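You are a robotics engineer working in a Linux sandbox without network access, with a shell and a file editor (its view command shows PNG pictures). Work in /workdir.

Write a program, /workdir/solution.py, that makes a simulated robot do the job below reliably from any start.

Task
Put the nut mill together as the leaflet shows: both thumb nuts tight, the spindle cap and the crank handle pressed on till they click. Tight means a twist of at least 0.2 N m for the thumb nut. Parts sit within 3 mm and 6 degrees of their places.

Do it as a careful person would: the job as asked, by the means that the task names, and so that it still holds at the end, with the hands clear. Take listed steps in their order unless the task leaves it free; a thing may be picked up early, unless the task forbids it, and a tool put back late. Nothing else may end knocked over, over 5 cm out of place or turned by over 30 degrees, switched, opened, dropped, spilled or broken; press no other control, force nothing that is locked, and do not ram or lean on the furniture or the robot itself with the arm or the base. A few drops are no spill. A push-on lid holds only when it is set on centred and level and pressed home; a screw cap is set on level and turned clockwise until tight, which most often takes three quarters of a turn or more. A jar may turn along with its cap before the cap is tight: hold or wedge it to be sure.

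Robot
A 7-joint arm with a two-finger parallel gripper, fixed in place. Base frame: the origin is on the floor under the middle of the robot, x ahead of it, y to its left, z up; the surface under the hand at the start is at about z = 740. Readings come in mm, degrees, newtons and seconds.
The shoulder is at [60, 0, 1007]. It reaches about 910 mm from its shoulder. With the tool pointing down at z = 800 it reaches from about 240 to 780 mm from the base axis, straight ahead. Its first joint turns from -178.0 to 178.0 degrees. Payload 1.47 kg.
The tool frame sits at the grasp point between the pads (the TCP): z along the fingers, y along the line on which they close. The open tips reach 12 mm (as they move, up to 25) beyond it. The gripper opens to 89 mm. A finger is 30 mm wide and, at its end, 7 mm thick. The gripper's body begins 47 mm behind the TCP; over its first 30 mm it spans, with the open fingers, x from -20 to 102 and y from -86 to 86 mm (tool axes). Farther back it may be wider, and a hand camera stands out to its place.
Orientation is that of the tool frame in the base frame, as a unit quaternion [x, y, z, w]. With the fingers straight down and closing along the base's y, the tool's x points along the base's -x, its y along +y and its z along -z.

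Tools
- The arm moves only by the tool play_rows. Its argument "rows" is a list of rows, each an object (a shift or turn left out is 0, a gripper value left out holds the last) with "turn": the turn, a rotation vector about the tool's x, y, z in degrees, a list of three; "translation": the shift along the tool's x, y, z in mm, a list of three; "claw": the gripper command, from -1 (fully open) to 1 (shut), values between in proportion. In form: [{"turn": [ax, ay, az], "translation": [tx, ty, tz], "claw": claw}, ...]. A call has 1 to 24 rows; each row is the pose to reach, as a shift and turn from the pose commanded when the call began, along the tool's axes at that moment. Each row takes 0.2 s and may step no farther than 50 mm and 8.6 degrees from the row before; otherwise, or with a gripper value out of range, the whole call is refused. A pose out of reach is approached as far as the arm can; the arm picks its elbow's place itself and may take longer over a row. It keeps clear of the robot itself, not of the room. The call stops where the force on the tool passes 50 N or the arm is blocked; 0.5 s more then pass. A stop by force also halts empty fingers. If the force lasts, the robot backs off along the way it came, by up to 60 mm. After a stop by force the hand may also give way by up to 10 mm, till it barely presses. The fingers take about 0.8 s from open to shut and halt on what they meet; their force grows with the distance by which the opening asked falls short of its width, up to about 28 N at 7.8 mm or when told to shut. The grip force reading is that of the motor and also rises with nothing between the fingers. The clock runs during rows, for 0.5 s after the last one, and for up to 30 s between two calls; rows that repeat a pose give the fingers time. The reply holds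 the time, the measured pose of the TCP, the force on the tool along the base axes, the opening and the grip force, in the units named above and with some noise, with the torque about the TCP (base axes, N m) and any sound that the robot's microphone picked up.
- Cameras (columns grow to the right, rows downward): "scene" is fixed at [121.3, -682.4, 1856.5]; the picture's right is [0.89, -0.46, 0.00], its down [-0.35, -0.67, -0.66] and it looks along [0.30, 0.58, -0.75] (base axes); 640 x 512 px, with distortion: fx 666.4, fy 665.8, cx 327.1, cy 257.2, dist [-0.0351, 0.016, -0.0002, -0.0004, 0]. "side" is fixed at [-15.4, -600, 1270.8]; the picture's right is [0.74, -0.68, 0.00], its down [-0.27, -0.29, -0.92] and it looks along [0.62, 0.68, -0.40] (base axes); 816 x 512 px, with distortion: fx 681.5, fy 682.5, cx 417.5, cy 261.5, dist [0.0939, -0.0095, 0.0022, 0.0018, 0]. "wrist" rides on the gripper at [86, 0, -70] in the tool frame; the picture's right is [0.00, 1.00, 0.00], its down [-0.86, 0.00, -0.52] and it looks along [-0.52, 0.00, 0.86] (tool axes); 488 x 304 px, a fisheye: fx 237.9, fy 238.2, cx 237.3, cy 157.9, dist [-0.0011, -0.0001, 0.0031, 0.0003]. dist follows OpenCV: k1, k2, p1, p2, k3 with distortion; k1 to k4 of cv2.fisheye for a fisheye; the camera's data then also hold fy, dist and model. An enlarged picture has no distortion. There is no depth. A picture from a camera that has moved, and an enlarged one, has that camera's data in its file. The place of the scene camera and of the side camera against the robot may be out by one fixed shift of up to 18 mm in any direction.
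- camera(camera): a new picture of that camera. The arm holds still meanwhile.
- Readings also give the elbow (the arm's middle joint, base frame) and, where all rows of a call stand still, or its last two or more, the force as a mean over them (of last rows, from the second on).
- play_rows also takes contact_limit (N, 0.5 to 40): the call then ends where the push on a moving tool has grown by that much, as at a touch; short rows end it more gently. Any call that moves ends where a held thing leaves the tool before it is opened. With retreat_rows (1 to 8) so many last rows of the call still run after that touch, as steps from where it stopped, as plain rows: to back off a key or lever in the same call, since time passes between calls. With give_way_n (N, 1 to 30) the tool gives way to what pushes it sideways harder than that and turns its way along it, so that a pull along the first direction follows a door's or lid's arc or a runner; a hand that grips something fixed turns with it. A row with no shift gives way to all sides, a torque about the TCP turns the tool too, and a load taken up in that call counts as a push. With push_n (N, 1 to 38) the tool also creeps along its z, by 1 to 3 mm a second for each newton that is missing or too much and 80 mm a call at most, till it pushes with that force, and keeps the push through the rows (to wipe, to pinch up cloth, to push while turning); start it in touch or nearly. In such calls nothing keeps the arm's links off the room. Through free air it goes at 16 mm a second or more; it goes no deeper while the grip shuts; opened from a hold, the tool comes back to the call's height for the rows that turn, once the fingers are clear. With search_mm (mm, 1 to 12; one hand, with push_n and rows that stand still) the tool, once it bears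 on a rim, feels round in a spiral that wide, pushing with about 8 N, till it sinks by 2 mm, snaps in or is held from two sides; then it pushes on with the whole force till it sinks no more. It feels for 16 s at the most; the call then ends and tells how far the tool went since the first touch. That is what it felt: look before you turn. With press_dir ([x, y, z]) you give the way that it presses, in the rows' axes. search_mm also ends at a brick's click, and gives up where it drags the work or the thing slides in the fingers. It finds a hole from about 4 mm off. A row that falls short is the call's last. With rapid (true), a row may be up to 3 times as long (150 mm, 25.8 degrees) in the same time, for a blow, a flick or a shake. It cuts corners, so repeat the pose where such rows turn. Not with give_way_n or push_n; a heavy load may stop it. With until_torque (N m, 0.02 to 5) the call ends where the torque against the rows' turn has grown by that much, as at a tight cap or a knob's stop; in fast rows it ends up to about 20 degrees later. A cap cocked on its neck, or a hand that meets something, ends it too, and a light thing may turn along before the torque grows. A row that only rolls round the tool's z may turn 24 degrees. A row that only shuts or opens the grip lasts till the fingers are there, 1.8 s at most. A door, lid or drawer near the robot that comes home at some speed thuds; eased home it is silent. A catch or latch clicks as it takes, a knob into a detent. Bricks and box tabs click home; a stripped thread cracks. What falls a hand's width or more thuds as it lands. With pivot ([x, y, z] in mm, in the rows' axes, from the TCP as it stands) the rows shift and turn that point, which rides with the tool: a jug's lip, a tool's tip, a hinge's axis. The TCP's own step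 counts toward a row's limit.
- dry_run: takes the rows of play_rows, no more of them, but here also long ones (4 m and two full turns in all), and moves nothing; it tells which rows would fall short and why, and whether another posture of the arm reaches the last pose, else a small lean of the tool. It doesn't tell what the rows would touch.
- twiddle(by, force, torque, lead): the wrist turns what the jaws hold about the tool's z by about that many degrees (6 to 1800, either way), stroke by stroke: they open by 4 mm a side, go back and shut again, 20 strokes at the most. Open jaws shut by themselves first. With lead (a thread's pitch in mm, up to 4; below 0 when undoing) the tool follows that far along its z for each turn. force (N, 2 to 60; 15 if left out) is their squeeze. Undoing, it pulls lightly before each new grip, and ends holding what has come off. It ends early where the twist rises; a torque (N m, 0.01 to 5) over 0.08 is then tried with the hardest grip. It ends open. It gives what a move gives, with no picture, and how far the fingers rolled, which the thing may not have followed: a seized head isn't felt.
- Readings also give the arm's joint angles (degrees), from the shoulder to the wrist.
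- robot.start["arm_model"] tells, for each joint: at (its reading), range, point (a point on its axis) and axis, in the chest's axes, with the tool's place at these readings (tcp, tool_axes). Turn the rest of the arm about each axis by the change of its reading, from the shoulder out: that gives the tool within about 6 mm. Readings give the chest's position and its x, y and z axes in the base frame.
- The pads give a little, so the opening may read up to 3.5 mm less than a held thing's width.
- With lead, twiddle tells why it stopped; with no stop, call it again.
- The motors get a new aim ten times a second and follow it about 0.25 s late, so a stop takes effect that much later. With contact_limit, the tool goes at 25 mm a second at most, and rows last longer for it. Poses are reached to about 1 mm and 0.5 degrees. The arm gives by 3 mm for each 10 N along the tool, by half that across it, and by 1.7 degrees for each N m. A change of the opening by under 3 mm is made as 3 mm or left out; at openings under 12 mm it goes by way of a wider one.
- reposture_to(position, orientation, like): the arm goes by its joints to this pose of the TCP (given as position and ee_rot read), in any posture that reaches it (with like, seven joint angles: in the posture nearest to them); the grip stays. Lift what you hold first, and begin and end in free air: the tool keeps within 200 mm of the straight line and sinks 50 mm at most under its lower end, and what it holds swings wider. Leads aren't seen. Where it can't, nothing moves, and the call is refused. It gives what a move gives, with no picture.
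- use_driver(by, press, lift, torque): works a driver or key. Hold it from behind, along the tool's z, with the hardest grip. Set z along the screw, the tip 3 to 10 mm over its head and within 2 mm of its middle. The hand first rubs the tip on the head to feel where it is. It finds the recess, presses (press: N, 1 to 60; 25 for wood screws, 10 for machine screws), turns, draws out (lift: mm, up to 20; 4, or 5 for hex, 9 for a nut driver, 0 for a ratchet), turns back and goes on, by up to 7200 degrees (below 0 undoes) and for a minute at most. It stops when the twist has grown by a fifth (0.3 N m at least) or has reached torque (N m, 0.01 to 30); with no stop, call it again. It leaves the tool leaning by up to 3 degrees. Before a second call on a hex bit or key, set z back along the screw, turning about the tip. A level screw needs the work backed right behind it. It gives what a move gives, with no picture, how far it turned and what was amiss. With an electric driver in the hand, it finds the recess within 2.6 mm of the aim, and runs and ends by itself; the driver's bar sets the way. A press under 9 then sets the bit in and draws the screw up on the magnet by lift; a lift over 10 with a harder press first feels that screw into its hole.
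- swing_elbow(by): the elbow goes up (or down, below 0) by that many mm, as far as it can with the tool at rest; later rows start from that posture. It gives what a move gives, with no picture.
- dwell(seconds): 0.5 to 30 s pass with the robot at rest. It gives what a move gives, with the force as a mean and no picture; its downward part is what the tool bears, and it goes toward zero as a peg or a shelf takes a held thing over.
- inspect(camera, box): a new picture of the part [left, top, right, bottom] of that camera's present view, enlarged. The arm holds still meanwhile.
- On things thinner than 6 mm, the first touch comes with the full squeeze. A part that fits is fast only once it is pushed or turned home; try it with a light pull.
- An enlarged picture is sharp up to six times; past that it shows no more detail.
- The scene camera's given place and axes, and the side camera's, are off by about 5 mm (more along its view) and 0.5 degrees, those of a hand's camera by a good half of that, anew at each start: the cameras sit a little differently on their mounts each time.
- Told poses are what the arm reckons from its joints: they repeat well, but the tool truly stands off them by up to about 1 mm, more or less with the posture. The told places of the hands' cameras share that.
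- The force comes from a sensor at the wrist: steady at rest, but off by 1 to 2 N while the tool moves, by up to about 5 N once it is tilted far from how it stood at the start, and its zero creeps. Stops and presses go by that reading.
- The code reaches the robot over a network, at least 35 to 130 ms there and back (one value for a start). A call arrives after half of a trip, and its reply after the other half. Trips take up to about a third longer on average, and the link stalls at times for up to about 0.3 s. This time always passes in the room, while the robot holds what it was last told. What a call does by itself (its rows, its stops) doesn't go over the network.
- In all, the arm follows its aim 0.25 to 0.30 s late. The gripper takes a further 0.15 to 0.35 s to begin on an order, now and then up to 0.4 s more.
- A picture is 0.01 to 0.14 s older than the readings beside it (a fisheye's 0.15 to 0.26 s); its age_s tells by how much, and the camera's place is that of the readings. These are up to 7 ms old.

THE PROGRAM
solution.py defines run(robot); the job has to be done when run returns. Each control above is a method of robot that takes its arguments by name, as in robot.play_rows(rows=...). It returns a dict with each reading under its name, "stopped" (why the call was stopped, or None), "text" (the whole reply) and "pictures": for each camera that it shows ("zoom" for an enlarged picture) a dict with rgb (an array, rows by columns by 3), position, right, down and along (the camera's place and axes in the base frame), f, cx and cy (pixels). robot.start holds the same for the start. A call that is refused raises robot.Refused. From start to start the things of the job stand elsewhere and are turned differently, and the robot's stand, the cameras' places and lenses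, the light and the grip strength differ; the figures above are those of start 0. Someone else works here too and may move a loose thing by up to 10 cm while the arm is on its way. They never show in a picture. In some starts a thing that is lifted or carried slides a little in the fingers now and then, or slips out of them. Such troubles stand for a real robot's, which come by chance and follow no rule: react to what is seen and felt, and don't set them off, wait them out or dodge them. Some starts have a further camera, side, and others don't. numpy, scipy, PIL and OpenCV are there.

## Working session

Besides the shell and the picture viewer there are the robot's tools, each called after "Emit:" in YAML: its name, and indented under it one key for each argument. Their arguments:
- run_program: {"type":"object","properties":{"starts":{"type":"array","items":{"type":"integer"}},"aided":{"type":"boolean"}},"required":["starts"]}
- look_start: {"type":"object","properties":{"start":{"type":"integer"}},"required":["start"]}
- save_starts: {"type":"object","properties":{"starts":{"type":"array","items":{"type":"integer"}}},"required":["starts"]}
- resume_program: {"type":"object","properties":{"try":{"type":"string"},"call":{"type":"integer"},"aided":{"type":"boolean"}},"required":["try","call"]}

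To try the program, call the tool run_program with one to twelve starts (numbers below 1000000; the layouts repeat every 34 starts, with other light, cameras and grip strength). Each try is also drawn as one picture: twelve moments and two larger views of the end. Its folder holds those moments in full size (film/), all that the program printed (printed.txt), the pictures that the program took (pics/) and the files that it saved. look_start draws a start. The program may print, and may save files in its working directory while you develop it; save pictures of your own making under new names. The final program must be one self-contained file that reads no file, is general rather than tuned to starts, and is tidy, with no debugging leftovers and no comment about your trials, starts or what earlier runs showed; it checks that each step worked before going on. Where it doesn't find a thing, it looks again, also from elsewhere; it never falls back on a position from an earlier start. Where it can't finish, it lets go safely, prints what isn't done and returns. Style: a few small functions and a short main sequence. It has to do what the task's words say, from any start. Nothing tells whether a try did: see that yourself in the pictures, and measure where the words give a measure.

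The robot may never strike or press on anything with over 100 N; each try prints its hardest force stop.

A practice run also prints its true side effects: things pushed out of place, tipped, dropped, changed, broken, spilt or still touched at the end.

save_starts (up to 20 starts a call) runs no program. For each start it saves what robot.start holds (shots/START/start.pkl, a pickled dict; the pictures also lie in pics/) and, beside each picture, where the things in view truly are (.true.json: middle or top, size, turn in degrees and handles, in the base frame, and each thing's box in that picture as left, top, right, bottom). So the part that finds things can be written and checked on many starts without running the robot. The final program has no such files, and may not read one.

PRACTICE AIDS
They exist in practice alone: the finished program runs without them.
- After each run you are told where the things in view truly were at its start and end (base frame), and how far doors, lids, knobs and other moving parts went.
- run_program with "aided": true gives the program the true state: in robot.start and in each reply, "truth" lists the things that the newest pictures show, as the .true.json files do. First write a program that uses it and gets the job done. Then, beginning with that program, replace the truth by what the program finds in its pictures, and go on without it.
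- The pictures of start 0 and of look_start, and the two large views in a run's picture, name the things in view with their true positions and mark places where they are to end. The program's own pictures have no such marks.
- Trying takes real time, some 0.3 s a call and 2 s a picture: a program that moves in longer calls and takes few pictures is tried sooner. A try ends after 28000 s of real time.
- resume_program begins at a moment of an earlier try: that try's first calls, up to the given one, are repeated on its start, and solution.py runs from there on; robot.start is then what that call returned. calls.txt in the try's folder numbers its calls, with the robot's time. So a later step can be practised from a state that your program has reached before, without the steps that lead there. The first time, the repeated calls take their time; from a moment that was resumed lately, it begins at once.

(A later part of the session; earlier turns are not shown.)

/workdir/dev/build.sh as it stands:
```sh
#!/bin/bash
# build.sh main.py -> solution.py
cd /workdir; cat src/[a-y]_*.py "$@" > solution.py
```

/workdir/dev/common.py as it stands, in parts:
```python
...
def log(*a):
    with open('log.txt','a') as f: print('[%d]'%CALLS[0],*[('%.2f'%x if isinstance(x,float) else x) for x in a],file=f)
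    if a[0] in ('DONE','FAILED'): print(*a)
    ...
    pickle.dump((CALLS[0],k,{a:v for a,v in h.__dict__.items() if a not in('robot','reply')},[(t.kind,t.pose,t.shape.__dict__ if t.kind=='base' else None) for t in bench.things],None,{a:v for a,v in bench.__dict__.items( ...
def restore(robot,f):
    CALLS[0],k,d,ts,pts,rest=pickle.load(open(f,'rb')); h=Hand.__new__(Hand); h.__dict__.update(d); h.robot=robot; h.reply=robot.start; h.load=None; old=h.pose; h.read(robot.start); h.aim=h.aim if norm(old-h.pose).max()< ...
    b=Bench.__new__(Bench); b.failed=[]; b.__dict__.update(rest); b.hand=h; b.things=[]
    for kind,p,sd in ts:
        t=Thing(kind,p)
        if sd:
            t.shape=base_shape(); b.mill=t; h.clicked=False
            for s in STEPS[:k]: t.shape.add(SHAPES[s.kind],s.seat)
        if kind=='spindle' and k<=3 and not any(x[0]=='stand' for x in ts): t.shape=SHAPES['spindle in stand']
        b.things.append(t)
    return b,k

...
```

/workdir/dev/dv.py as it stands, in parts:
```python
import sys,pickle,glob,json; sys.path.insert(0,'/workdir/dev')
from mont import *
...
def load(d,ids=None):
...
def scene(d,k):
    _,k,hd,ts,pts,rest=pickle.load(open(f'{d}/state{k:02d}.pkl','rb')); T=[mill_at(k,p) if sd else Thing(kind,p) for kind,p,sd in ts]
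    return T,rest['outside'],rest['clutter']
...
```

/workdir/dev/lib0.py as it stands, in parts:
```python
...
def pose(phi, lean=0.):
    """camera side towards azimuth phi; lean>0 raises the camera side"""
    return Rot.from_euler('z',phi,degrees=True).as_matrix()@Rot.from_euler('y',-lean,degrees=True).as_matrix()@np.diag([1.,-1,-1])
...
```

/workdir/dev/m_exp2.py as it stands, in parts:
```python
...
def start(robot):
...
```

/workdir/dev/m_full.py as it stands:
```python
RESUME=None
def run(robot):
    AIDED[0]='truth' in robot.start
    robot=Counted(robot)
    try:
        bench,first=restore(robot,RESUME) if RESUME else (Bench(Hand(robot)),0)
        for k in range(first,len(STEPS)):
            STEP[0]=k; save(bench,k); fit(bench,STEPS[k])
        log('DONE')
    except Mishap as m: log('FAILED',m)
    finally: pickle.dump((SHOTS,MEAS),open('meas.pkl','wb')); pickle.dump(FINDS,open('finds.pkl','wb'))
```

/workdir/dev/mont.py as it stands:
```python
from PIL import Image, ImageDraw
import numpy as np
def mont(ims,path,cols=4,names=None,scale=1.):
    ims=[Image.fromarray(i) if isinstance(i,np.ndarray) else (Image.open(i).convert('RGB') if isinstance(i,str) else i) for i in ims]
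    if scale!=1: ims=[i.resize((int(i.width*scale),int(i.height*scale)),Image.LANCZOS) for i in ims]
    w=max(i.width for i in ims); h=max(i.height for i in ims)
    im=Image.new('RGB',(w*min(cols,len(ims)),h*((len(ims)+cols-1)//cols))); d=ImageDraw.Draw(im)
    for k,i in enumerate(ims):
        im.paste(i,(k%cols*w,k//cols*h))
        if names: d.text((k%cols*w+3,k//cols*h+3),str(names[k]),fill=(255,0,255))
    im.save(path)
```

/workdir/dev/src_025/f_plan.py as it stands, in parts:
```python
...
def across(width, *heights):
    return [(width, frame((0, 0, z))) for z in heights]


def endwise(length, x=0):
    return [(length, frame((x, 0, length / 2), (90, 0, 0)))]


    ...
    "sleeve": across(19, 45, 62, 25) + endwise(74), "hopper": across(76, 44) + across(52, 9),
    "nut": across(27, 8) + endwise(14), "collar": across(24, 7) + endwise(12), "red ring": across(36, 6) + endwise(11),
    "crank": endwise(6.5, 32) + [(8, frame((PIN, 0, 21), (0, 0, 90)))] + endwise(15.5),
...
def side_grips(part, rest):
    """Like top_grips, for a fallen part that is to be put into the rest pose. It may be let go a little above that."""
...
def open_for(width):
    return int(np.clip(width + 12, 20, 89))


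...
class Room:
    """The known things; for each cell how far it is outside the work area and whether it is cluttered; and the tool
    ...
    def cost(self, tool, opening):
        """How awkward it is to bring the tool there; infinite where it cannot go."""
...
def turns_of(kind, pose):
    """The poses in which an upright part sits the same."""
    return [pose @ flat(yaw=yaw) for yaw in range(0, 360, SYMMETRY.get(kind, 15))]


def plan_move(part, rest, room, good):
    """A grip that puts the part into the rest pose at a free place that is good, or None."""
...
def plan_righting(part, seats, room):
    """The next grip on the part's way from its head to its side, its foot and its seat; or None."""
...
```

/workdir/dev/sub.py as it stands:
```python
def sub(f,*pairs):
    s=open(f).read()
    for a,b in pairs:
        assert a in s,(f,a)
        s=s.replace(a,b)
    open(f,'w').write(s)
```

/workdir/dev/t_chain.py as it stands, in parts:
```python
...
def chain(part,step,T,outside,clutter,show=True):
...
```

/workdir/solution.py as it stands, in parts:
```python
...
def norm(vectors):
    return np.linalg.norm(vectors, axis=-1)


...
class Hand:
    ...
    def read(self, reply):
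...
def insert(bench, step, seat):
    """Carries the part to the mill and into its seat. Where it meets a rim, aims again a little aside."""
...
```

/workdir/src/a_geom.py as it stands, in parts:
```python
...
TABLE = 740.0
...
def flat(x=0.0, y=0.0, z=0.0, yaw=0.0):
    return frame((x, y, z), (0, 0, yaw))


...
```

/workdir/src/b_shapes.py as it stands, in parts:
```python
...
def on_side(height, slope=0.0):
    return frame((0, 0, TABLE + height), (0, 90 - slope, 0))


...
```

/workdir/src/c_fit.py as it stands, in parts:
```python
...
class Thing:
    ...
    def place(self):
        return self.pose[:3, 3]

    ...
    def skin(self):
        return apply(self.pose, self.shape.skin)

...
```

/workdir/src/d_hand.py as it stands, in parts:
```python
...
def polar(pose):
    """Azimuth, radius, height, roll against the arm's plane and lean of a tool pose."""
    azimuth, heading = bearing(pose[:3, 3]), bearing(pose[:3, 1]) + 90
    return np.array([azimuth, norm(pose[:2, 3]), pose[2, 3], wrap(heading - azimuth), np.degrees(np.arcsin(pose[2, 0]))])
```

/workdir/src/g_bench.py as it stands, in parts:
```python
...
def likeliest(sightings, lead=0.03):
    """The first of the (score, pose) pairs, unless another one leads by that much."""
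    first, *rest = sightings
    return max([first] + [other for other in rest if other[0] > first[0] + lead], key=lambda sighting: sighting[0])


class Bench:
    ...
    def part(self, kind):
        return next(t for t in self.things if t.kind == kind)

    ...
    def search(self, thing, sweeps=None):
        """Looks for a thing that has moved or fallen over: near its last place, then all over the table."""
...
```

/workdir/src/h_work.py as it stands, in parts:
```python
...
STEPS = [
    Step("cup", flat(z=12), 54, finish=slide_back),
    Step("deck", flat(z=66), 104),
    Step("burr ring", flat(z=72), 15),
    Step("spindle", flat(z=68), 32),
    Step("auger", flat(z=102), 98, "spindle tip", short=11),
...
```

```bash
cd /workdir && cat > dev/t_edit.py <<'E'
import sys; sys.path.insert(0,'/workdir/dev')
from sub import sub
sub('src/g_bench.py',
('''    """The first of the (score, pose) pairs, unless another one leads by that much."""
    first, *rest = sightings
    return max([first] + [other for other in rest if other[0] > first[0] + lead], key=lambda sighting: sighting[0])
''','''    """Of the (score, pose) pairs the first, unless the next one leads by that much."""
    return max(enumerate(sightings), key=lambda entry: entry[1][0] - lead * entry[0])[1]
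'''))
sub('dev/common.py',
("def restore(robot,f):\n","def restore(robot,f):\n    if isinstance(f,list): f=min(f,key=lambda x:norm(pickle.load(open(x,'rb'))[2]['pose'][:3,3]-robot.start['position']))\n"))
E
python3 dev/t_edit.py
sed "s#^RESUME=None#RESUME=['/workdir/runs/025_start71/state09.pkl','/workdir/runs/025_start50/state09.pkl']#" dev/m_full.py > /tmp/m.py; bash dev/build.sh dev/common.py /tmp/m.py; python3 -c "import ast;ast.parse(open('solution.py').read())"; grep -n "^ *369\|^ *435" runs/025_start71/calls.txt runs/025_start50/calls.txt | cut -c1-200
```

```text
runs/025_start71/calls.txt:369:369 580.6 s play_rows
runs/025_start71/calls.txt:435:435 679.6 s play_rows
runs/025_start50/calls.txt:369:369 571.4 s play_rows
runs/025_start50/calls.txt:435:435 660.3 s play_rows
```

Emit:
resume_program:
  try: "025_start50"
  call: 435
  aided: true

```text
start 50: the program ran to its end; ended at 1367 s after 262 calls; force stops 0; side effects: none; picture: runs/026_start50/film.png
truly, at the start (base frame, mm): nut mill base middle [527.0, -4.0, 825.0], turned -89.0 degrees; meal cup middle [515.0, 210.0, 764.0], turned -90.0 degrees; mill deck middle [648.0, 208.0, 750.0], turned -91.0 degrees; burr ring middle [496.0, 117.0, 754.0], turned 40.0 degrees; burr spindle middle [706.0, 67.0, 813.0], turned -80.0 degrees; feed auger middle [582.0, -117.0, 756.0], turned 93.0 degrees; copper hopper middle [637.0, -198.0, 766.0], turned 87.0 degrees; spacer sleeve middle [689.0, -86.0, 777.0], turned -80.0 degrees; spacer sleeve middle [728.0, -96.0, 777.0], turned -86.0 degrees; mill bridge middle [634.0, -1.0, 744.0], turned -90.0 degrees; blue thrust collar middle [376.0, -238.0, 746.0], turned -77.0 degrees; red setting ring middle [500.0, -215.0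, 745.0], turned -94.0 degrees; mill crank middle [387.0, -55.0, 756.0], turned -13.0 degrees; thumb nut middle [696.0, -24.0, 747.0], turned 8.0 degrees; thumb nut middle [406.0, 245.0, 747.0], turned 172.0 degrees; spindle cap middle [723.0, -191.0, 749.0], turned 147.0 degrees
truly, at the end (base frame, mm): nut mill base middle [527.0, -4.0, 825.0], turned -89.0 degrees; meal cup middle [515.0, -4.0, 776.0], turned -89.0 degrees; mill deck middle [528.0, -5.0, 816.0], turned -89.0 degrees; burr ring middle [528.0, -4.0, 826.0], turned -78.0 degrees; burr spindle middle [528.0, -5.0, 874.0], turned -88.0 degrees; feed auger middle [528.0, -5.0, 857.0], turned -4.0 degrees; copper hopper middle [529.0, -4.0, 853.0], turned 57.0 degrees; spacer sleeve middle [526.0, 47.0, 849.0], turned -5.0 degrees; spacer sleeve middle [528.0, -54.0, 849.0], turned -59.0 degrees; mill bridge middle [528.0, -4.0, 890.0], turned -89.0 degrees; blue thrust collar middle [528.0, -4.0, 900.0], turned -135.0 degrees; red setting ring middle [528.0, -5.0, 912.0], turned -123.0 degrees; mill crank middle [529.0, -39.0, 932.0], turned -89.0 degrees; thumb nut middle [525.0, 46.0, 901.0], turned 131.0 degrees; thumb nut middle [528.0, -54.0, 901.0], turned 26.0 degrees; spindle cap middle [528.0, -5.0, 943.0], turned -55.0 degrees
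the part has slipped out of the fingers; looking again
DONE
```

```bash
cd /workdir; grep -n "MISHAP\|=== step\|lowered\|SEAT\|find" runs/026_start50/log.txt | cut -c1-170 | sed -n 1,40p
```

```text
1:[435] === step 9 t 660.30
10:[446] MISHAP the part has slipped out of the fingers False hand at [ 25.09 167.35 137.3 ] TRUE [-23.2 163.4   0. ] tilt 0 yaw -125.0
11:[461] find nut | 0.87 0.00 [691.  20.] up | 0.25 0.00 [691.  18.] -94 | 0.25 0.00 [691.  18.] -69 | 0.24 0.00 [691.  20.] 82
12:[465] find nut | 0.78 0.00 [691.  20.] up | 0.14 0.00 [692.  17.] -66 | 0.13 0.00 [697.  19.] -24 | 0.11 0.00 [691.  16.] -95
34:[493]    lowered to 7.02
40:[500] SEAT nut 0.82 [-0.12 -0.46  0.41] 0.00 TRUE [-50.   -1.1 154. ] tilt 0 yaw -141.0
41:[501] === step 10 t 909.70
62:[527]    lowered to 7.87
68:[534] SEAT nut 0.77 [ 0.5  -0.6   0.14] -0.00 TRUE [ 50.    0.1 154. ] tilt 0 yaw 115.0
69:[535] === step 11 t 1117.10
89:[559]    lowered to -0.09
92:[563] SEAT collar 0.80 [-0.47 -0.   -0.27] 0.00 TRUE [  0.   1. 154.] tilt 0 yaw -46.0
93:[564] === step 12 t 1162.00
113:[588]    lowered to -0.32
116:[592] SEAT red ring 0.83 [-0.06  0.09 -0.02] 0.00 TRUE [  0.   1. 166.] tilt 0 yaw -34.0
117:[593] === step 13 t 1205.50
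137:[617]    lowered to -0.01
140:[621] SEAT crank 0.68 [ 0.4   0.04 -0.07] 0.20 TRUE [  1.3   0.4 172. ] tilt 4 yaw 0.0
141:[622] === step 14 t 1252.80
160:[645]    lowered to 0.18
167:[654] SEAT cap 0.73 [-0.09  0.56 -0.85] 0.00 TRUE [  1.   2. 194.] tilt 0 yaw 43.0
168:[655] === step 15 t 1305.80
190:[682]    lowered to 0.06
200:[696] SEAT handle 0.70 [-0.01 -0.48 -0.  ] 0.00 
```

Emit:
resume_program:
  try: "025_start50"
  call: 446
  aided: true

```text
start 50: the program ran to its end; ended at 1539 s after 322 calls; force stops 0; side effects: none; picture: runs/027_start50/film.png
truly, at the start (base frame, mm): nut mill base middle [527.0, -4.0, 825.0], turned -89.0 degrees; meal cup middle [515.0, 210.0, 764.0], turned -90.0 degrees; mill deck middle [648.0, 208.0, 750.0], turned -91.0 degrees; burr ring middle [496.0, 117.0, 754.0], turned 40.0 degrees; burr spindle middle [706.0, 67.0, 813.0], turned -80.0 degrees; feed auger middle [582.0, -117.0, 756.0], turned 93.0 degrees; copper hopper middle [637.0, -198.0, 766.0], turned 87.0 degrees; spacer sleeve middle [689.0, -86.0, 777.0], turned -80.0 degrees; spacer sleeve middle [728.0, -96.0, 777.0], turned -86.0 degrees; mill bridge middle [634.0, -1.0, 744.0], turned -90.0 degrees; blue thrust collar middle [376.0, -238.0, 746.0], turned -77.0 degrees; red setting ring middle [500.0, -215.0, 745.0], turned -94.0 degrees; mill crank middle [387.0, -55.0, 756.0], turned -13.0 degrees; thumb nut middle [696.0, -24.0, 747.0], turned 8.0 degrees; thumb nut middle [406.0, 245.0, 747.0], turned 172.0 degrees; spindle cap middle [723.0, -191.0, 749.0], turned 147.0 degrees
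truly, at the end (base frame, mm): nut mill base middle [527.0, -4.0, 825.0], turned -89.0 degrees; meal cup middle [515.0, -4.0, 776.0], turned -89.0 degrees; mill deck middle [528.0, -5.0, 816.0], turned -89.0 degrees; burr ring middle [528.0, -4.0, 826.0], turned -78.0 degrees; burr spindle middle [528.0, -4.0, 874.0], turned -79.0 degrees; feed auger middle [528.0, -4.0, 857.0], turned 5.0 degrees; copper hopper middle [529.0, -4.0, 853.0], turned 57.0 degrees; spacer sleeve middle [526.0, 47.0, 849.0], turned -5.0 degrees; spacer sleeve middle [528.0, -54.0, 849.0], turned -59.0 degrees; mill bridge middle [527.0, -4.0, 890.0], turned -89.0 degrees; blue thrust collar middle [376.0, -238.0, 746.0], turned -77.0 degrees; red setting ring middle [500.0, -215.0, 745.0], turned -94.0 degrees; mill crank middle [387.0, -55.0, 756.0], turned -13.0 degrees; thumb nut middle [525.0, 46.0, 901.0], turned 160.0 degrees; thumb nut middle [421.0, -155.0, 747.0], turned 132.0 degrees; spindle cap middle [723.0, -191.0, 749.0], turned 147.0 degrees
the part has slipped out of the fingers; looking again
the nut does not get tight; looking again
the nut cannot be gripped where it is; looking again
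the nut cannot be gripped where it is; looking again
the nut cannot be gripped where it is; looking again
the nut cannot be gripped where it is; looking again
the nut cannot be gripped where it is; looking again
the nut cannot be gripped where it is; looking again
the nut cannot be gripped where it is; looking again
the nut cannot be gripped where it is; looking again
the nut cannot be gripped where it is; looking again
the nut cannot be gripped where it is; looking again
FAILED the nut could not be fitted
```

```bash
cd /workdir; grep -n "MISHAP\|=== step\|lowered\|SEAT\|find\|regrip\|plan" runs/027_start50/log.txt | cut -c1-190 | sed -n 1,24p
```

```text
2:[435] === step 9 t 675.20
3:[435] plan nut 5.15 [ -2.12 697.17 767.35 -57.88  -0.  ] [  4.9  529.03 921.35  86.4   -0.  ]
24:[461]    lowered to 7.31
30:[468] SEAT nut 0.78 [-0.51 -0.65 -0.21] 0.00 TRUE [-50.   -1.1 154. ] tilt 0 yaw -111.0
31:[469] === step 10 t 875.30
32:[469] plan nut 4.77 [ 30.9  475.22 767.35  -0.9    0.  ] [ -6.05 531.7  921.35 -82.96   0.  ]
40:[480] MISHAP the part has slipped out of the fingers False hand at [-251.46 -116.33  196.2 ] TRUE [-163.3  -72.2    0. ] tilt 180 yaw -29.0
41:[495] find nut | 0.88 0.00 [454. 158.] up | 0.34 0.00 [453. 161.] -76 | 0.33 0.00 [453. 161.] -76 | 0.33 0.00 [453. 161.] -73
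42:[499] find nut | 0.75 0.00 [454. 158.] up | 0.15 0.00 [451. 162.] 122 | 0.15 0.00 [453. 163.] 104 | 0.15 0.00 [453. 163.] 106
43:[499] plan nut 4.79 [ 19.11 481.02 767.35  -4.11   0.  ] [ -6.05 531.7  921.35 -82.96   0.  ]
62:[523]    lowered to -0.00
78:[548] MISHAP the nut does not get tight False hand at [ 147.82 -111.05   26.5 ] TRUE [ 149.1 -108.6    0. ] tilt 180 yaw -139.0
79:[563] find nut | 0.87 0.00 [ 422. -156.] up | 0.24 0.00 [ 427. -159.] -27 | 0.24 0.00 [ 427. -159.] -27 | 0.24 0.00 [ 427. -159.] -27
80:[567] find nut | 0.77 0.00 [ 421. -156.] up | 0.27 0.00 [ 426. -158.] -25 | 0.27 0.00 [ 426. -158.] -25 | 0.27 0.00 [ 426. -158.] -25
81:[568] MISHAP the nut cannot be gripped where it is False hand at [  83.13 -142.36  284.4 ] TRUE [ 149.1 -108.6    0. ] tilt 180 yaw -139.0
82:[582] find nut | 0.87 0.00 [ 422. -157.] up | 0.25 0.00 [ 429. -157.] -11 | 0.25 0.00 [ 429. -157.] -11 | 0.23 0.00 [ 428. -158.] -25
83:[586] find nut | 0.76 0.00 [ 421. -156.] up | 0.29 0.00 [ 428. -157.] -14 | 0.29 0.00 [ 428. -157.] -14 | 0.28 0.00 [ 427. -159.] -25
84:[587] MISHAP the nut cannot be gripped where it is False hand at [  84.25 -141.59  284.1 ] TRUE [ 149.1 -108.6    0. ] tilt 180 yaw -139.0
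85:[601] find nut | 0.87 0.00 [ 422. -157.] up | 0.25 0.00 [ 427. -159.] -27 | 0.24 0.00 [ 427. -160.] -27 | 0.23 0.00 [ 427. -158.] 156
86:[605] find nut | 0.72 0.00 [ 422. -156.] up | 0.27 0.00 [ 427. -160.] -26 | 0.26 0.00 [ 427. -159.] -25 | 0.23 0.00 [ 427. -160.] -31
87:[606] MISHAP the nut cannot be gripped where it is False hand at [  83.95 -141.58  284.8 ] TRUE [ 149.1 -108.6    0. ] tilt 180 yaw -139.0
88:[620] find nut | 0.88 0.00 [ 422. -156.] up | 0.24 0.00 [ 429. -156.] -9 | 0.24 0.00 [ 429. -156.] -9 | 0.22 0.00 [ 424. -155.] 66
89:[624] find nut | 0.76 0.00 [ 421. -156.] up | 0.27 0.00 [ 428. -157.] -12 | 0.27 0.00 [ 428. -157.] -12 | 0.25 0.00 [ 429. -156.] -9
90:[625] MISHAP the nut cannot be gripped where it is False hand at [  83.94 -141.88  284.8 ] TRUE [ 149.1 -108.6    0. ] tilt 180 yaw -139.0
```

```bash
cd /workdir && cat > dev/t_x.py <<'E'
from dv import *
for kind in ('nut','cap'):
    n=Thing(kind,flat(421,-156,TABLE)); n.pose=n.upended
    rest=on_side(n.shape.skin[:,0].max())
    print(kind,n.shape.skin[:,0].max(), n.shape.top)
    for h,w,tools in side_grips(n,rest): print(round(h,2),w,polar(n.pose@tools[0]),polar(rest@tools[0]))
    n.pose=flat(421,-156)@rest
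    print('side')
    for h,w,tools in side_grips(n,flat(z=TABLE)): print(round(h,2),w,polar(n.pose@tools[0]),polar(flat(z=TABLE)@tools[0]))
E
python3 dev/t_x.py
```

```text
nut 13.4 14.0
side
6.03 27 [ -19.35  470.76  770.69 -160.65   35.  ] [180.    17.29 763.16   0.   -55.  ]
6.03 27 [-19.35 470.76 770.69  19.35 -35.  ] [ 180.     17.29  763.16 -180.     55.  ]
7.16 27 [ -19.44  468.7   769.91 -160.56   45.  ] [180.    16.51 760.98   0.   -45.  ]
7.16 27 [-19.44 468.7  769.91  19.44 -45.  ] [-180.     16.51  760.98 -180.     45.  ]
7.17 27 [ -19.27  472.77  768.56 -160.73   55.  ] [180.    15.16 765.29   0.   -35.  ]
7.17 27 [-19.27 472.77 768.56  19.27 -55.  ] [-180.     15.16  765.29 -180.     35.  ]
cap 11.0 18.0
6.4 22 [-20.84 438.55 770.76  20.84  35.  ] [180.    12.76 762.13   0.   -55.  ]
6.4 22 [ -20.84  438.55  770.76 -159.16  -35.  ] [-180.     12.76  762.13 -180.     55.  ]
7.41 22 [-20.91 437.07 770.28  20.91  45.  ] [180.    12.28 763.71   0.   -45.  ]
7.41 22 [ -20.91  437.07  770.28 -159.09  -45.  ] [-180.     12.28  763.71 -180.     45.  ]
8.25 22 [-20.92 436.92 768.68  20.92  55.  ] [180.    10.68 763.88   0.   -35.  ]
8.25 22 [ -20.92  436.92  768.68 -159.08  -55.  ] [-180.     10.68  763.88 -180.     35.  ]
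side
8.28 22 [ -19.34  471.04  768.28 -160.66   55.  ] [180.    17.28 763.46   0.   -35.  ]
8.28 22 [-19.34 471.04 768.28  19.34 -55.  ] [-180.     17.28  763.46 -180.     35.  ]
```

```bash
cd /workdir && python3 - <<'E'
import sys; sys.path.insert(0,'/workdir/dev')
from sub import sub
sub('src/f_plan.py',('"nut": across(27, 8) + endwise(14)','"nut": across(27, 8, 5) + endwise(14)'))
E
python3 dev/t_x.py | head -16; cat dev/t_chain.py
```

```text
nut 13.4 14.0
7.75 27 [-20.74 440.53 770.59  20.74  35.  ] [180.    16.59 762.41   0.   -55.  ]
7.75 27 [ -20.74  440.53  770.59 -159.26  -35.  ] [-180.     16.59  762.41 -180.     55.  ]
8.98 27 [-20.82 438.81 770.46  20.82  45.  ] [180.    16.46 764.26   0.   -45.  ]
8.98 27 [ -20.82  438.81  770.46 -159.18  -45.  ] [-180.     16.46  764.26 -180.     45.  ]
8.57 27 [-20.99 435.48 768.25  20.99  55.  ] [180.    14.25 767.82   0.   -35.  ]
8.57 27 [ -20.99  435.48  768.25 -159.01  -55.  ] [-180.     14.25  767.82 -180.     35.  ]
side
6.03 27 [ -19.35  470.76  770.69 -160.65   35.  ] [180.    17.29 763.16   0.   -55.  ]
6.03 27 [-19.35 470.76 770.69  19.35 -35.  ] [ 180.     17.29  763.16 -180.     55.  ]
7.16 27 [ -19.44  468.7   769.91 -160.56   45.  ] [180.    16.51 760.98   0.   -45.  ]
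7.16 27 [-19.44 468.7  769.91  19.44 -45.  ] [-180.     16.51  760.98 -180.     45.  ]
7.17 27 [ -19.27  472.77  768.56 -160.73   55.  ] [180.    15.16 765.29   0.   -35.  ]
7.17 27 [-19.27 472.77 768.56  19.27 -55.  ] [-180.     15.16  765.29 -180.     35.  ]
8.03 27 [ -19.47  467.93  770.69 -160.53   35.  ] [180.    17.29 760.16   0.   -55.  ]
8.03 27 [-19.47 467.93 770.69  19.47 -35.  ] [ 180.     17.29  760.16 -180.     55.  ]
from dv import *
import time
def chain(part,step,T,outside,clutter,show=True):
    mill=T[0]; out=[]
    room=Room(T,outside,clutter); seats=turns_of(step.kind,mill.pose@step.seat@flat(z=step.short))
    for _ in range(5):
        t0=time.time()
        grips=top_grips(HOLDS['nut'],(0,)) if step.kind=='nut' else None
        g=(step.kind=='spindle' or not part.lying) and plan_grip(part,seats,room,grips)
        if g: out.append('SEAT %.0f'%g.cost); return True,out
        g=plan_righting(part,seats,room); how='R'
        if not g and part.lying: g=plan_move(part,part.pose,room,lambda m:plan_righting(m,seats,room)); how='S'
        if not g: g=plan_drag(part,seats,room); how='D'
        if not g: out.append('X %.0fs'%(time.time()-t0)); return False,out
        out.append('%s c%.0f w%d %.0fs'%(how,g.cost,g.width,time.time()-t0)+(' %s -> %s'%(polar(part.pose@g.tool).round(),polar(g.goal@g.tool).round()) if show else ''))
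        part=Thing(part.kind,g.goal)
        if part.kind in('hopper','handle','cap') and 45<tilt_of(part.pose)<135:
            m=part.middle; part=Thing(part.kind,flat(yaw=bearing(part.pose[:3,2]))@LYING[part.kind][0]); part.pose=flat(*(m-part.middle)[:2])@part.pose
    return False,out
if __name__=='__main__':
  for d,k in (('runs/023_start39',13),('runs/023_start44',7)):
    T,o,c=scene(d,k); F=pickle.load(open(d+'/finds.pkl','rb')); step=STEPS[k]
    part=next(t for t in T if t.kind==step.kind); T.remove(part); part.pose=F[-1][5]
    print(part.kind,part.middle,tilt_of(part.pose)); print(*chain(part,step,T,o,c)[1],sep='\n')
```

```bash
cd /workdir && cat > dev/t_x.py <<'E'
from dv import *
from t_chain import chain
for d in sorted(glob.glob('/workdir/runs/025_start*')):
  for k in (9,10):
    try: T,o,c=scene(d,k)
    except FileNotFoundError: continue
    step=STEPS[k]; part=next(t for t in T if t.kind=='nut'); T.remove(part); part.pose=T[0].pose@step.seat
    g=plan_move(part,flat(z=TABLE),Room(T,o,c),bool)
    if not g: print(d[-7:],k,'no aside'); continue
    part.pose=g.goal; part.pose=part.upended
    print(d[-7:],k,round(g.cost),part.place.round(),chain(part,step,T,o,c,False),flush=True)
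E
python3 dev/t_x.py
```

```text
start39 9 5 [436. 152. 754.] (False, ['R c12 w27 2s', 'X 8s'])
start39 10 5 [436. 152. 754.] (False, ['R c12 w27 2s', 'X 9s'])
start44 9 5 [380. 216. 754.] (False, ['R c11 w27 2s', 'X 8s'])
start44 10 5 [380. 216. 754.] (False, ['R c11 w27 2s', 'X 9s'])
start46 9 5 [536. 276. 754.] (False, ['R c12 w27 2s', 'X 8s'])
start46 10 5 [536. 276. 754.] (False, ['R c12 w27 2s', 'X 7s'])
start47 9 5 [468. 292. 754.] (False, ['R c11 w27 2s', 'X 6s'])
start47 10 5 [476. 292. 754.] (False, ['R c11 w27 1s', 'X 5s'])
start48 9 5 [612. 264. 754.] (False, ['R c33 w27 1s', 'X 3s'])
start48 10 4 [624. 240. 754.] (False, ['R c13 w27 1s', 'X 4s'])
start49 9 4 [500. 300. 754.] (True, ['R c12 w27 1s', 'R c12 w27 0s', 'SEAT 4'])
start49 10 4 [500. 300. 754.] (True, ['R c12 w27 1s', 'R c12 w27 0s', 'SEAT 4'])
start50 9 5 [ 420. -156.  754.] (False, ['R c11 w27 1s', 'X 5s'])
start68 9 5 [572. 292. 754.] (False, ['R c12 w27 1s', 'X 5s'])
start68 10 5 [572. 292. 754.] (False, ['R c12 w27 1s', 'X 5s'])
start70 9 5 [436.  40. 754.] (False, ['R c12 w27 1s', 'X 4s'])
start70 10 5 [424.  72. 754.] (False, ['R c11 w27 1s', 'X 4s'])
start71 9 5 [ 648. -112.  754.] (False, ['R c11 w27 1s', 'X 4s'])
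start73 9 5 [436. 152. 754.] (False, ['R c39 w27 1s', 'X 6s'])
start73 10 5 [436. 152. 754.] (True, ['R c12 w27 1s', 'R c14 w27 1s', 'SEAT 5'])
start76 9 5 [ 508. -400.  754.] (False, ['R c12 w27 1s', 'X 4s'])
start76 10 5 [ 508. -400.  754.] (False, ['R c12 w27 1s', 'X 5s'])
```

```bash
cd /workdir && cat > dev/t_x.py <<'E'
from dv import *
from t_chain import chain
d,k='/workdir/runs/025_start39',9
T,o,c=scene(d,k)
step=STEPS[k]; part=next(t for t in T if t.kind=='nut'); T.remove(part); part.pose=flat(436,152,TABLE); part.pose=part.upended
room=Room(T,o,c); seats=turns_of('nut',T[0].pose@step.seat)
g=plan_righting(part,seats,room); print(polar(part.pose@g.tool),polar(g.goal@g.tool),g.goal)
part=Thing('nut',g.goal)
for h,w,tools in side_grips(part,flat(z=TABLE)): print(round(h,2),w,polar(part.pose@tools[0]),room.cost(part.pose@tools[0],open_for(w)))
print('S')
for h,w,tools in side_grips(part,part.pose): print(round(h,2),w,polar(part.pose@tools[0]),room.cost(part.pose@tools[0],open_for(w)))
E
python3 dev/t_x.py
```

```text
[ 19.36 447.36 768.25  -4.36  55.  ] [ 20.13 483.98 767.82   9.87 -35.  ] [[  0.13   0.48  -0.87 442.08]
 [ -0.22  -0.84  -0.5  159.43]
 [ -0.97   0.26   0.   753.4 ]
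 [  0.     0.     0.     1.  ]]
S
5.97 14 [ 18.83 464.37 769.07 -78.83 -50.  ] inf
5.97 14 [ 18.83 464.37 769.07 101.17  50.  ] inf
5.69 14 [ 18.7  464.56 770.74 -78.7  -40.  ] inf
5.69 14 [ 18.7  464.56 770.74 101.3   40.  ] inf
5.19 14 [ 19.08 463.96 771.87 -79.08 -30.  ] inf
5.19 14 [ 19.08 463.96 771.87 100.92  30.  ] inf
4.07 14 [ 18.91 464.23 770.73 -78.91 -20.  ] inf
4.07 14 [ 18.91 464.23 770.73 101.09  20.  ] 1.9909525937666237
2.72 14 [ 19.65 463.1  769.04 -79.65 -10.  ] 19.416234869018904
2.72 14 [ 19.65 463.1  769.04 100.35  10.  ] 1.2241613667804057
2.07 14 [ 19.68 463.06 768.84 -79.68   0.  ] 2.1129626562347914
2.07 14 [ 19.68 463.06 768.84 100.32  -0.  ] 1.224012830017159
2.72 14 [ 19.7  463.02 769.04 -79.7   10.  ] 1.621642505682353
2.72 14 [ 19.7  463.02 769.04 100.3  -10.  ] 1.7238642680010656
4.07 14 [ 20.45 461.97 770.73 -80.45  20.  ] 1.11359662566709
4.07 14 [ 20.45 461.97 770.73  99.55 -20.  ] 2.2197367076662435
5.19 14 [ 20.27 462.21 771.87 -80.27  30.  ] 1.112634657428542
5.19 14 [ 20.27 462.21 771.87  99.73 -30.  ] 2.7206986759047918
5.69 14 [ 20.66 461.69 770.74 -80.66  40.  ] inf
5.69 14 [ 20.66 461.69 770.74  99.34 -40.  ] inf
5.97 14 [ 20.53 461.85 769.07 -80.53  50.  ] inf
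5.97 14 [ 20.53 461.85 769.07  99.47 -50.  ] inf
```

```bash
cd /workdir && sed -i "s/if part.kind in('hopper','handle','cap') and/if part.kind in('hopper','handle','cap','nut') and/" dev/t_chain.py && cat > dev/t_x.py <<'E'
from dv import *
from t_chain import chain
for d in sorted(glob.glob('/workdir/runs/025_start*')):
  for k in (9,10):
    try: T,o,c=scene(d,k)
    except FileNotFoundError: continue
    step=STEPS[k]; part=next(t for t in T if t.kind=='nut'); T.remove(part); part.pose=T[0].pose@step.seat
    g=plan_move(part,flat(z=TABLE),Room(T,o,c),bool)
    if not g: print(d[-7:],k,'no aside'); continue
    part.pose=g.goal; part.pose=part.upended
    print(d[-7:],k,round(g.cost),part.place.round(),chain(part,step,T,o,c,False),flush=True)
E
python3 dev/t_x.py; grep -n "^ *5[456][0-9] " runs/027_start50/calls.txt | head -5; head -12 runs/027_start50/calls.txt; wc -l runs/027_start50/calls.txt
```

```text
start39 9 5 [436. 152. 754.] (True, ['R c12 w27 1s', 'S c2 w27 2s', 'R c15 w27 1s', 'SEAT 5'])
start39 10 5 [436. 152. 754.] (True, ['R c12 w27 1s', 'S c2 w27 3s', 'R c12 w27 1s', 'SEAT 5'])
start44 9 5 [380. 216. 754.] (True, ['R c11 w27 1s', 'S c2 w27 2s', 'R c10 w27 1s', 'SEAT 5'])
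start44 10 5 [380. 216. 754.] (True, ['R c11 w27 1s', 'S c2 w27 2s', 'R c10 w27 1s', 'SEAT 5'])
start46 9 5 [536. 276. 754.] (True, ['R c12 w27 1s', 'S c2 w27 2s', 'R c11 w27 1s', 'SEAT 4'])
start46 10 5 [536. 276. 754.] (True, ['R c12 w27 1s', 'S c2 w27 2s', 'R c11 w27 1s', 'SEAT 4'])
start47 9 5 [468. 292. 754.] (True, ['R c11 w27 1s', 'R c10 w27 1s', 'SEAT 5'])
start47 10 5 [476. 292. 754.] (True, ['R c11 w27 1s', 'R c10 w27 1s', 'SEAT 5'])
start48 9 5 [612. 264. 754.] (True, ['R c33 w27 1s', 'S c2 w27 2s', 'R c25 w27 1s', 'SEAT 5'])
start48 10 4 [624. 240. 754.] (True, ['R c13 w27 1s', 'S c2 w27 2s', 'R c22 w27 1s', 'SEAT 4'])
start49 9 4 [500. 300. 754.] (True, ['R c12 w27 1s', 'R c12 w27 0s', 'SEAT 4'])
start49 10 4 [500. 300. 754.] (True, ['R c12 w27 1s', 'R c12 w27 1s', 'SEAT 4'])
start50 9 5 [ 420. -156.  754.] (True, ['R c11 w27 2s', 'R c10 w27 1s', 'SEAT 5'])
start68 9 5 [572. 292. 754.] (True, ['R c12 w27 1s', 'S c2 w27 2s', 'R c10 w27 1s', 'SEAT 5'])
start68 10 5 [572. 292. 754.] (True, ['R c12 w27 2s', 'S c2 w27 3s', 'R c10 w27 1s', 'SEAT 5'])
start70 9 5 [436.  40. 754.] (True, ['R c12 w27 2s', 'R c11 w27 1s', 'SEAT 4'])
start70 10 5 [424.  72. 754.] (True, ['R c11 w27 2s', 'R c11 w27 1s', 'SEAT 5'])
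start71 9 5 [ 648. -112.  754.] (True, ['R c11 w27 1s', 'S c2 w27 2s', 'R c10 w27 1s', 'SEAT 5'])
start73 9 5 [436. 152. 754.] (True, ['R c39 w27 1s', 'S c2 w27 2s', 'R c14 w27 1s', 'SEAT 5'])
start73 10 5 [436. 152. 754.] (True, ['R c12 w27 1s', 'R c14 w27 1s', 'SEAT 5'])
start76 9 5 [ 508. -400.  754.] (True, ['R c12 w27 1s', 'S c2 w27 1s', 'R c10 w27 1s', 'SEAT 5'])
start76 10 5 [ 508. -400.  754.] (True, ['R c12 w27 1s', 'S c2 w27 2s', 'R c10 w27 1s', 'SEAT 5'])
540:540 1093.1 s play_rows
541:541 1093.2 s inspect
542:542 1094.6 s play_rows
543:543 1096.4 s play_rows
544:544 1097.5 s play_rows
1 2.0 s play_rows
2 5.6 s reposture_to
3 7.0 s play_rows
4 7.1 s inspect
5 7.2 s inspect
6 8.9 s play_rows
7 8.9 s inspect
8 9.0 s inspect
9 10.9 s play_rows
10 10.9 s inspect
11 11.0 s inspect
12 12.9 s play_rows
768 runs/027_start50/calls.txt
```

```bash
cd /workdir && sed -n 555,566p runs/027_start50/calls.txt; python3 - <<'E'
import sys; sys.path.insert(0,'dev')
from dv import *
s=list(pickle.load(open('runs/027_start50/state10.pkl','rb')))
ts=[]
for kind,p,sd in s[3]:
    if kind=='nut':
        t=Thing('nut',flat(421,-156,TABLE)); p=t.upended
    ts.append((kind,p,sd))
s[3]=ts; s[0]=561
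pickle.dump(tuple(s),open('/workdir/dev/nutstate.pkl','wb'))
E
sed "s#^RESUME=None#RESUME='/workdir/dev/nutstate.pkl'#" dev/m_full.py > /tmp/m.py; bash dev/build.sh dev/common.py /tmp/m.py
```

```text
555 1115.0 s play_rows
556 1116.0 s play_rows
557 1117.1 s play_rows
558 1118.3 s play_rows
559 1118.4 s camera
560 1119.6 s play_rows
561 1123.0 s play_rows
562 1124.7 s play_rows
563 1126.1 s play_rows
564 1126.2 s inspect
565 1126.3 s inspect
566 1127.7 s play_rows
```

Emit:
resume_program:
  try: "027_start50"
  call: 561
  aided: true

```text
start 50: the program ran to its end; ended at 1936 s after 413 calls; force stops 0; side effects: none; picture: runs/028_start50/film.png
truly, at the start (base frame, mm): nut mill base middle [527.0, -4.0, 825.0], turned -89.0 degrees; meal cup middle [515.0, 210.0, 764.0], turned -90.0 degrees; mill deck middle [648.0, 208.0, 750.0], turned -91.0 degrees; burr ring middle [496.0, 117.0, 754.0], turned 40.0 degrees; burr spindle middle [706.0, 67.0, 813.0], turned -80.0 degrees; feed auger middle [582.0, -117.0, 756.0], turned 93.0 degrees; copper hopper middle [637.0, -198.0, 766.0], turned 87.0 degrees; spacer sleeve middle [689.0, -86.0, 777.0], turned -80.0 degrees; spacer sleeve middle [728.0, -96.0, 777.0], turned -86.0 degrees; mill bridge middle [634.0, -1.0, 744.0], turned -90.0 degrees; blue thrust collar middle [376.0, -238.0, 746.0], turned -77.0 degrees; red setting ring middle [500.0, -215.0, 745.0], turned -94.0 degrees; mill crank middle [387.0, -55.0, 756.0], turned -13.0 degrees; thumb nut middle [696.0, -24.0, 747.0], turned 8.0 degrees; thumb nut middle [406.0, 245.0, 747.0], turned 172.0 degrees; spindle cap middle [723.0, -191.0, 749.0], turned 147.0 degrees
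truly, at the end (base frame, mm): nut mill base middle [527.0, -4.0, 825.0], turned -89.0 degrees; meal cup middle [515.0, -4.0, 776.0], turned -89.0 degrees; mill deck middle [528.0, -5.0, 816.0], turned -89.0 degrees; burr ring middle [528.0, -4.0, 826.0], turned -78.0 degrees; burr spindle middle [528.0, -4.0, 874.0], turned -86.0 degrees; feed auger middle [528.0, -4.0, 857.0], turned -3.0 degrees; copper hopper middle [529.0, -4.0, 853.0], turned 57.0 degrees; spacer sleeve middle [526.0, 47.0, 849.0], turned -5.0 degrees; spacer sleeve middle [528.0, -54.0, 849.0], turned -59.0 degrees; mill bridge middle [527.0, -4.0, 890.0], turned -89.0 degrees; blue thrust collar middle [528.0, -4.0, 900.0], turned -135.0 degrees; red setting ring middle [528.0, -5.0, 912.0], turned -122.0 degrees; mill crank middle [530.0, -38.0, 932.0], turned -87.0 degrees; thumb nut middle [525.0, 46.0, 901.0], turned 154.0 degrees; thumb nut middle [528.0, -54.0, 901.0], turned 94.0 degrees; spindle cap middle [528.0, -4.0, 943.0], turned -54.0 degrees
the nut has moved; looking again
the nut does not get tight; looking again
DONE
```

```bash
cd /workdir; grep -n "MISHAP\|=== step\|lowered\|SEAT\|find\|regrip\|plan" runs/028_start50/log.txt | cut -c1-190 | sed -n 1,34p
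```

```text
1:[561] === step 10 t 1003.60
2:[561] regrip nut 11.25 [-20.23 457.95 770.59   5.23 -35.  ] [-21.49 425.77 762.41  21.49  55.  ]
6:[566] MISHAP the nut has moved False hand at [ 150.78 -100.51   58.3 ] TRUE [-50.   -1.1 154. ] tilt 0 yaw -117.0
7:[581] find nut | 0.43 0.00 [407. 236.] -74 | 0.42 0.00 [407. 236.] -69 | 0.42 0.00 [407. 236.] -69 | 0.35 0.10 [407. 236.] 109
8:[585] find nut | 0.73 0.03 [405. 244.] up | 0.12 0.00 [406. 238.] -76 | 0.11 0.00 [407. 238.] -72 | 0.11 0.00 [407. 238.] -72
9:[585] regrip nut 11.43 [ 29.96 474.82 770.59 -74.96 -35.  ] [-21.49 425.77 762.41  21.49  55.  ]
23:[620] find nut | 0.51 0.00 [ 421. -161.] 180 | 0.48 0.00 [ 422. -161.] 0 | 0.43 0.00 [ 421. -161.] 173 | 0.40 0.00 [ 422. -161.] -7
24:[624] find nut | 0.61 0.00 [ 420. -162.] 180 | 0.60 0.00 [ 420. -162.] 180 | 0.56 0.00 [ 421. -162.] 0 | 0.56 0.00 [ 421. -162.] 0
25:[624] regrip nut 17.52 [-20.34 465.97 770.69  20.34 -35.  ] [-21.18 431.87 763.16  21.18  55.  ]
40:[648] plan nut 4.79 [-20.38 448.04 767.35   5.38   0.  ] [ -6.05 531.7  921.35 -82.96   0.  ]
59:[672]    lowered to -0.14
75:[697] MISHAP the nut does not get tight False hand at [ 149.01 -109.93   26.2 ] TRUE [ 149.1 -109.6    0. ] tilt 180 yaw -30.0
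76:[712] find nut | 0.88 0.00 [ 421. -156.] up | 0.25 0.00 [ 428. -157.] -13 | 0.25 0.00 [ 428. -157.] -13 | 0.21 0.00 [ 422. -151.] 89
77:[716] find nut | 0.75 0.00 [ 420. -156.] up | 0.29 0.00 [ 427. -158.] -16 | 0.29 0.00 [ 427. -158.] -16 | 0.18 0.00 [ 424. -161.] -53
78:[716] regrip nut 11.31 [-21.34 453.96 770.59 -53.66 -35.  ] [-21.49 425.77 762.41  21.49  55.  ]
92:[751] find nut | 0.52 0.00 [ 420. -153.] -178 | 0.50 0.00 [ 421. -152.] 0 | 0.44 0.00 [ 420. -153.] -173 | 0.42 0.00 [ 420. -152.] 173
93:[755] find nut | 0.61 0.00 [ 420. -153.] -179 | 0.57 0.00 [ 420. -153.] 1 | 0.56 0.00 [ 420. -154.] -178 | 0.55 0.00 [ 420. -153.] -176
94:[755] regrip nut 17.83 [-19.31 461.88 770.69  20.31 -35.  ] [-21.18 431.87 763.16  21.18  55.  ]
109:[779] plan nut 4.79 [-20.38 448.04 767.35   5.38   0.  ] [ -5.98 531.44 921.35 -83.     0.  ]
129:[805]    lowered to 7.67
135:[812] SEAT nut 0.77 [ 0.05 -0.65  0.1 ] 0.00 TRUE [ 50.    0.1 154. ] tilt 0 yaw -177.0
136:[813] === step 11 t 1690.50
137:[813] plan collar 6.17 [-32.42 446.22 767.44   2.42  -0.  ] [ -0.57 527.8  921.44 -88.53   0.  ]
156:[837]    lowered to -0.05
159:[841] SEAT collar 0.80 [-0.01  0.4   0.39] -0.00 TRUE [  0.   1. 154.] tilt 0 yaw -46.0
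160:[842] === step 12 t 1734.50
161:[842] plan red ring 2.68 [-23.4  545.01 766.34  -6.6    0.  ] [ -0.6  528.1  932.34 -58.4    0.  ]
180:[866]    lowered to -0.27
183:[870] SEAT red ring 0.83 [ 0.03  0.04 -0.13] -0.00 TRUE [  0.   1. 166.] tilt 0 yaw -34.0
184:[871] === step 13 t 1778.00
185:[871] plan crank 7.74 [ -7.64 359.68 773.49  68.95  -0.  ] [ -0.61 528.43 950.49 -13.31   0.  ]
204:[895]    lowered to -0.08
207:[899] SEAT crank 0.63 [-0.12  0.56  0.17] 0.50 TRUE [  1.3   1.4 173. ] tilt 4 yaw 0.0
208:[900] === step 14 t 1825.60
```

```bash
cd /workdir && python3 - <<'E'
import glob,re
K=['cup','deck','burr','spindle','auger','sleeve','sleeve','hopper','bridge','nut','nut','collar','red','crank','cap','handle']
R={}
n=0
for f in sorted(glob.glob('runs/0*_start*/log.txt')):
    s=None; t=open(f).read(); n+=t.count('=== step')
    for l in t.split('\n'):
        m=re.search(r'=== step (\d+)',l)
        if m: s=int(m.group(1))
        if 'MISHAP the part has slipped' in l and s is not None:
            h=re.search(r'hand at \[(.*?)\]',l); tr=re.search(r'TRUE \[(.*?)\] tilt (\d+)',l)
            hz=[round(float(x)) for x in h.group(1).replace(',',' ').split()] if h else None
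            p=[round(float(x)) for x in tr.group(1).replace(',',' ').split()] if tr else None
            R.setdefault(K[s],[]).append('%s:%s->%s t%s'%(f[5:8]+f[14:-8],hz,p,tr and tr.group(2)))
print(n/16)
for k,v in R.items(): print(k,len(v)); print(*['   '+x for x in v],sep='\n')
E
```

```text
42.5
sleeve 1
   0156:[32, 107, 284]->[32, 106, 0] t0
bridge 6
   0156:[-105, 154, 86]->[-108, 154, 0] t0
   02340:[-97, 118, 254]->[-104, 137, 0] t0
   02546:[123, -98, 265]->[121, -102, 0] t0
   02549:[127, 8, 147]->[130, 5, 0] t0
   02549:[131, 7, 81]->[130, 5, 0] t0
   02571:[151, -157, 86]->[148, -157, 0] t0
deck 3
   01711:[218, -118, 128]->[218, -115, 0] t0
   01712:[112, 146, 185]->[110, 146, 0] t0
   0194:[-194, 136, 210]->[-196, 133, 0] t0
collar 2
   01715:[-42, -90, 269]->[-54, -152, 0] t180
   0178:[71, 22, 268]->[92, 56, 0] t180
crank 2
   0172:[-76, -240, 144]->[-87, -256, 0] t0
   02339:[137, 10, 106]->[108, -22, -4] t90
cup 2
   0194:[-1, -48, 150]->[1, -4, 12] t0
   02546:[0, -49, 100]->[0, -3, 12] t0
nut 8
   02339:[-31, -187, 158]->[-3, -150, 0] t180
   02339:[-4, -150, 151]->[15, -129, 0] t1
   02340:[-112, -36, 152]->[-50, 1, 154] t0
   02550:[25, 167, 146]->[58, 131, 0] t180
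   02571:[-57, 98, 165]->[-54, 98, 0] t90
   02571:[-71, 101, 185]->[-38, 153, 0] t180
   02650:[25, 167, 137]->[-23, 163, 0] t0
   02750:[-251, -116, 196]->[-163, -72, 0] t180
red 5
   02342:[225, 315, 247]->[214, 332, 0] t0
   02342:[216, 332, 174]->[242, 355, 0] t180
   02342:[83, 153, 266]->[100, 187, 0] t180
   02570:[20, -224, 150]->[22, -234, 0] t0
   02573:[205, -37, 266]->[202, -30, 0] t7
handle 1
   02342:[-5, 182, 162]->None tNone
hopper 3
   02344:[241, 148, 205]->[138, 144, 0] t180
   02546:[132, -232, 198]->[172, -226, -25] t72
   02546:[69, 155, 197]->[58, 147, 0] t0
auger 1
   02549:[-20, -78, 284]->[-23, -67, 5] t79
burr 1
   02570:[-201, -38, 217]->[-205, -33, 0] t0
```

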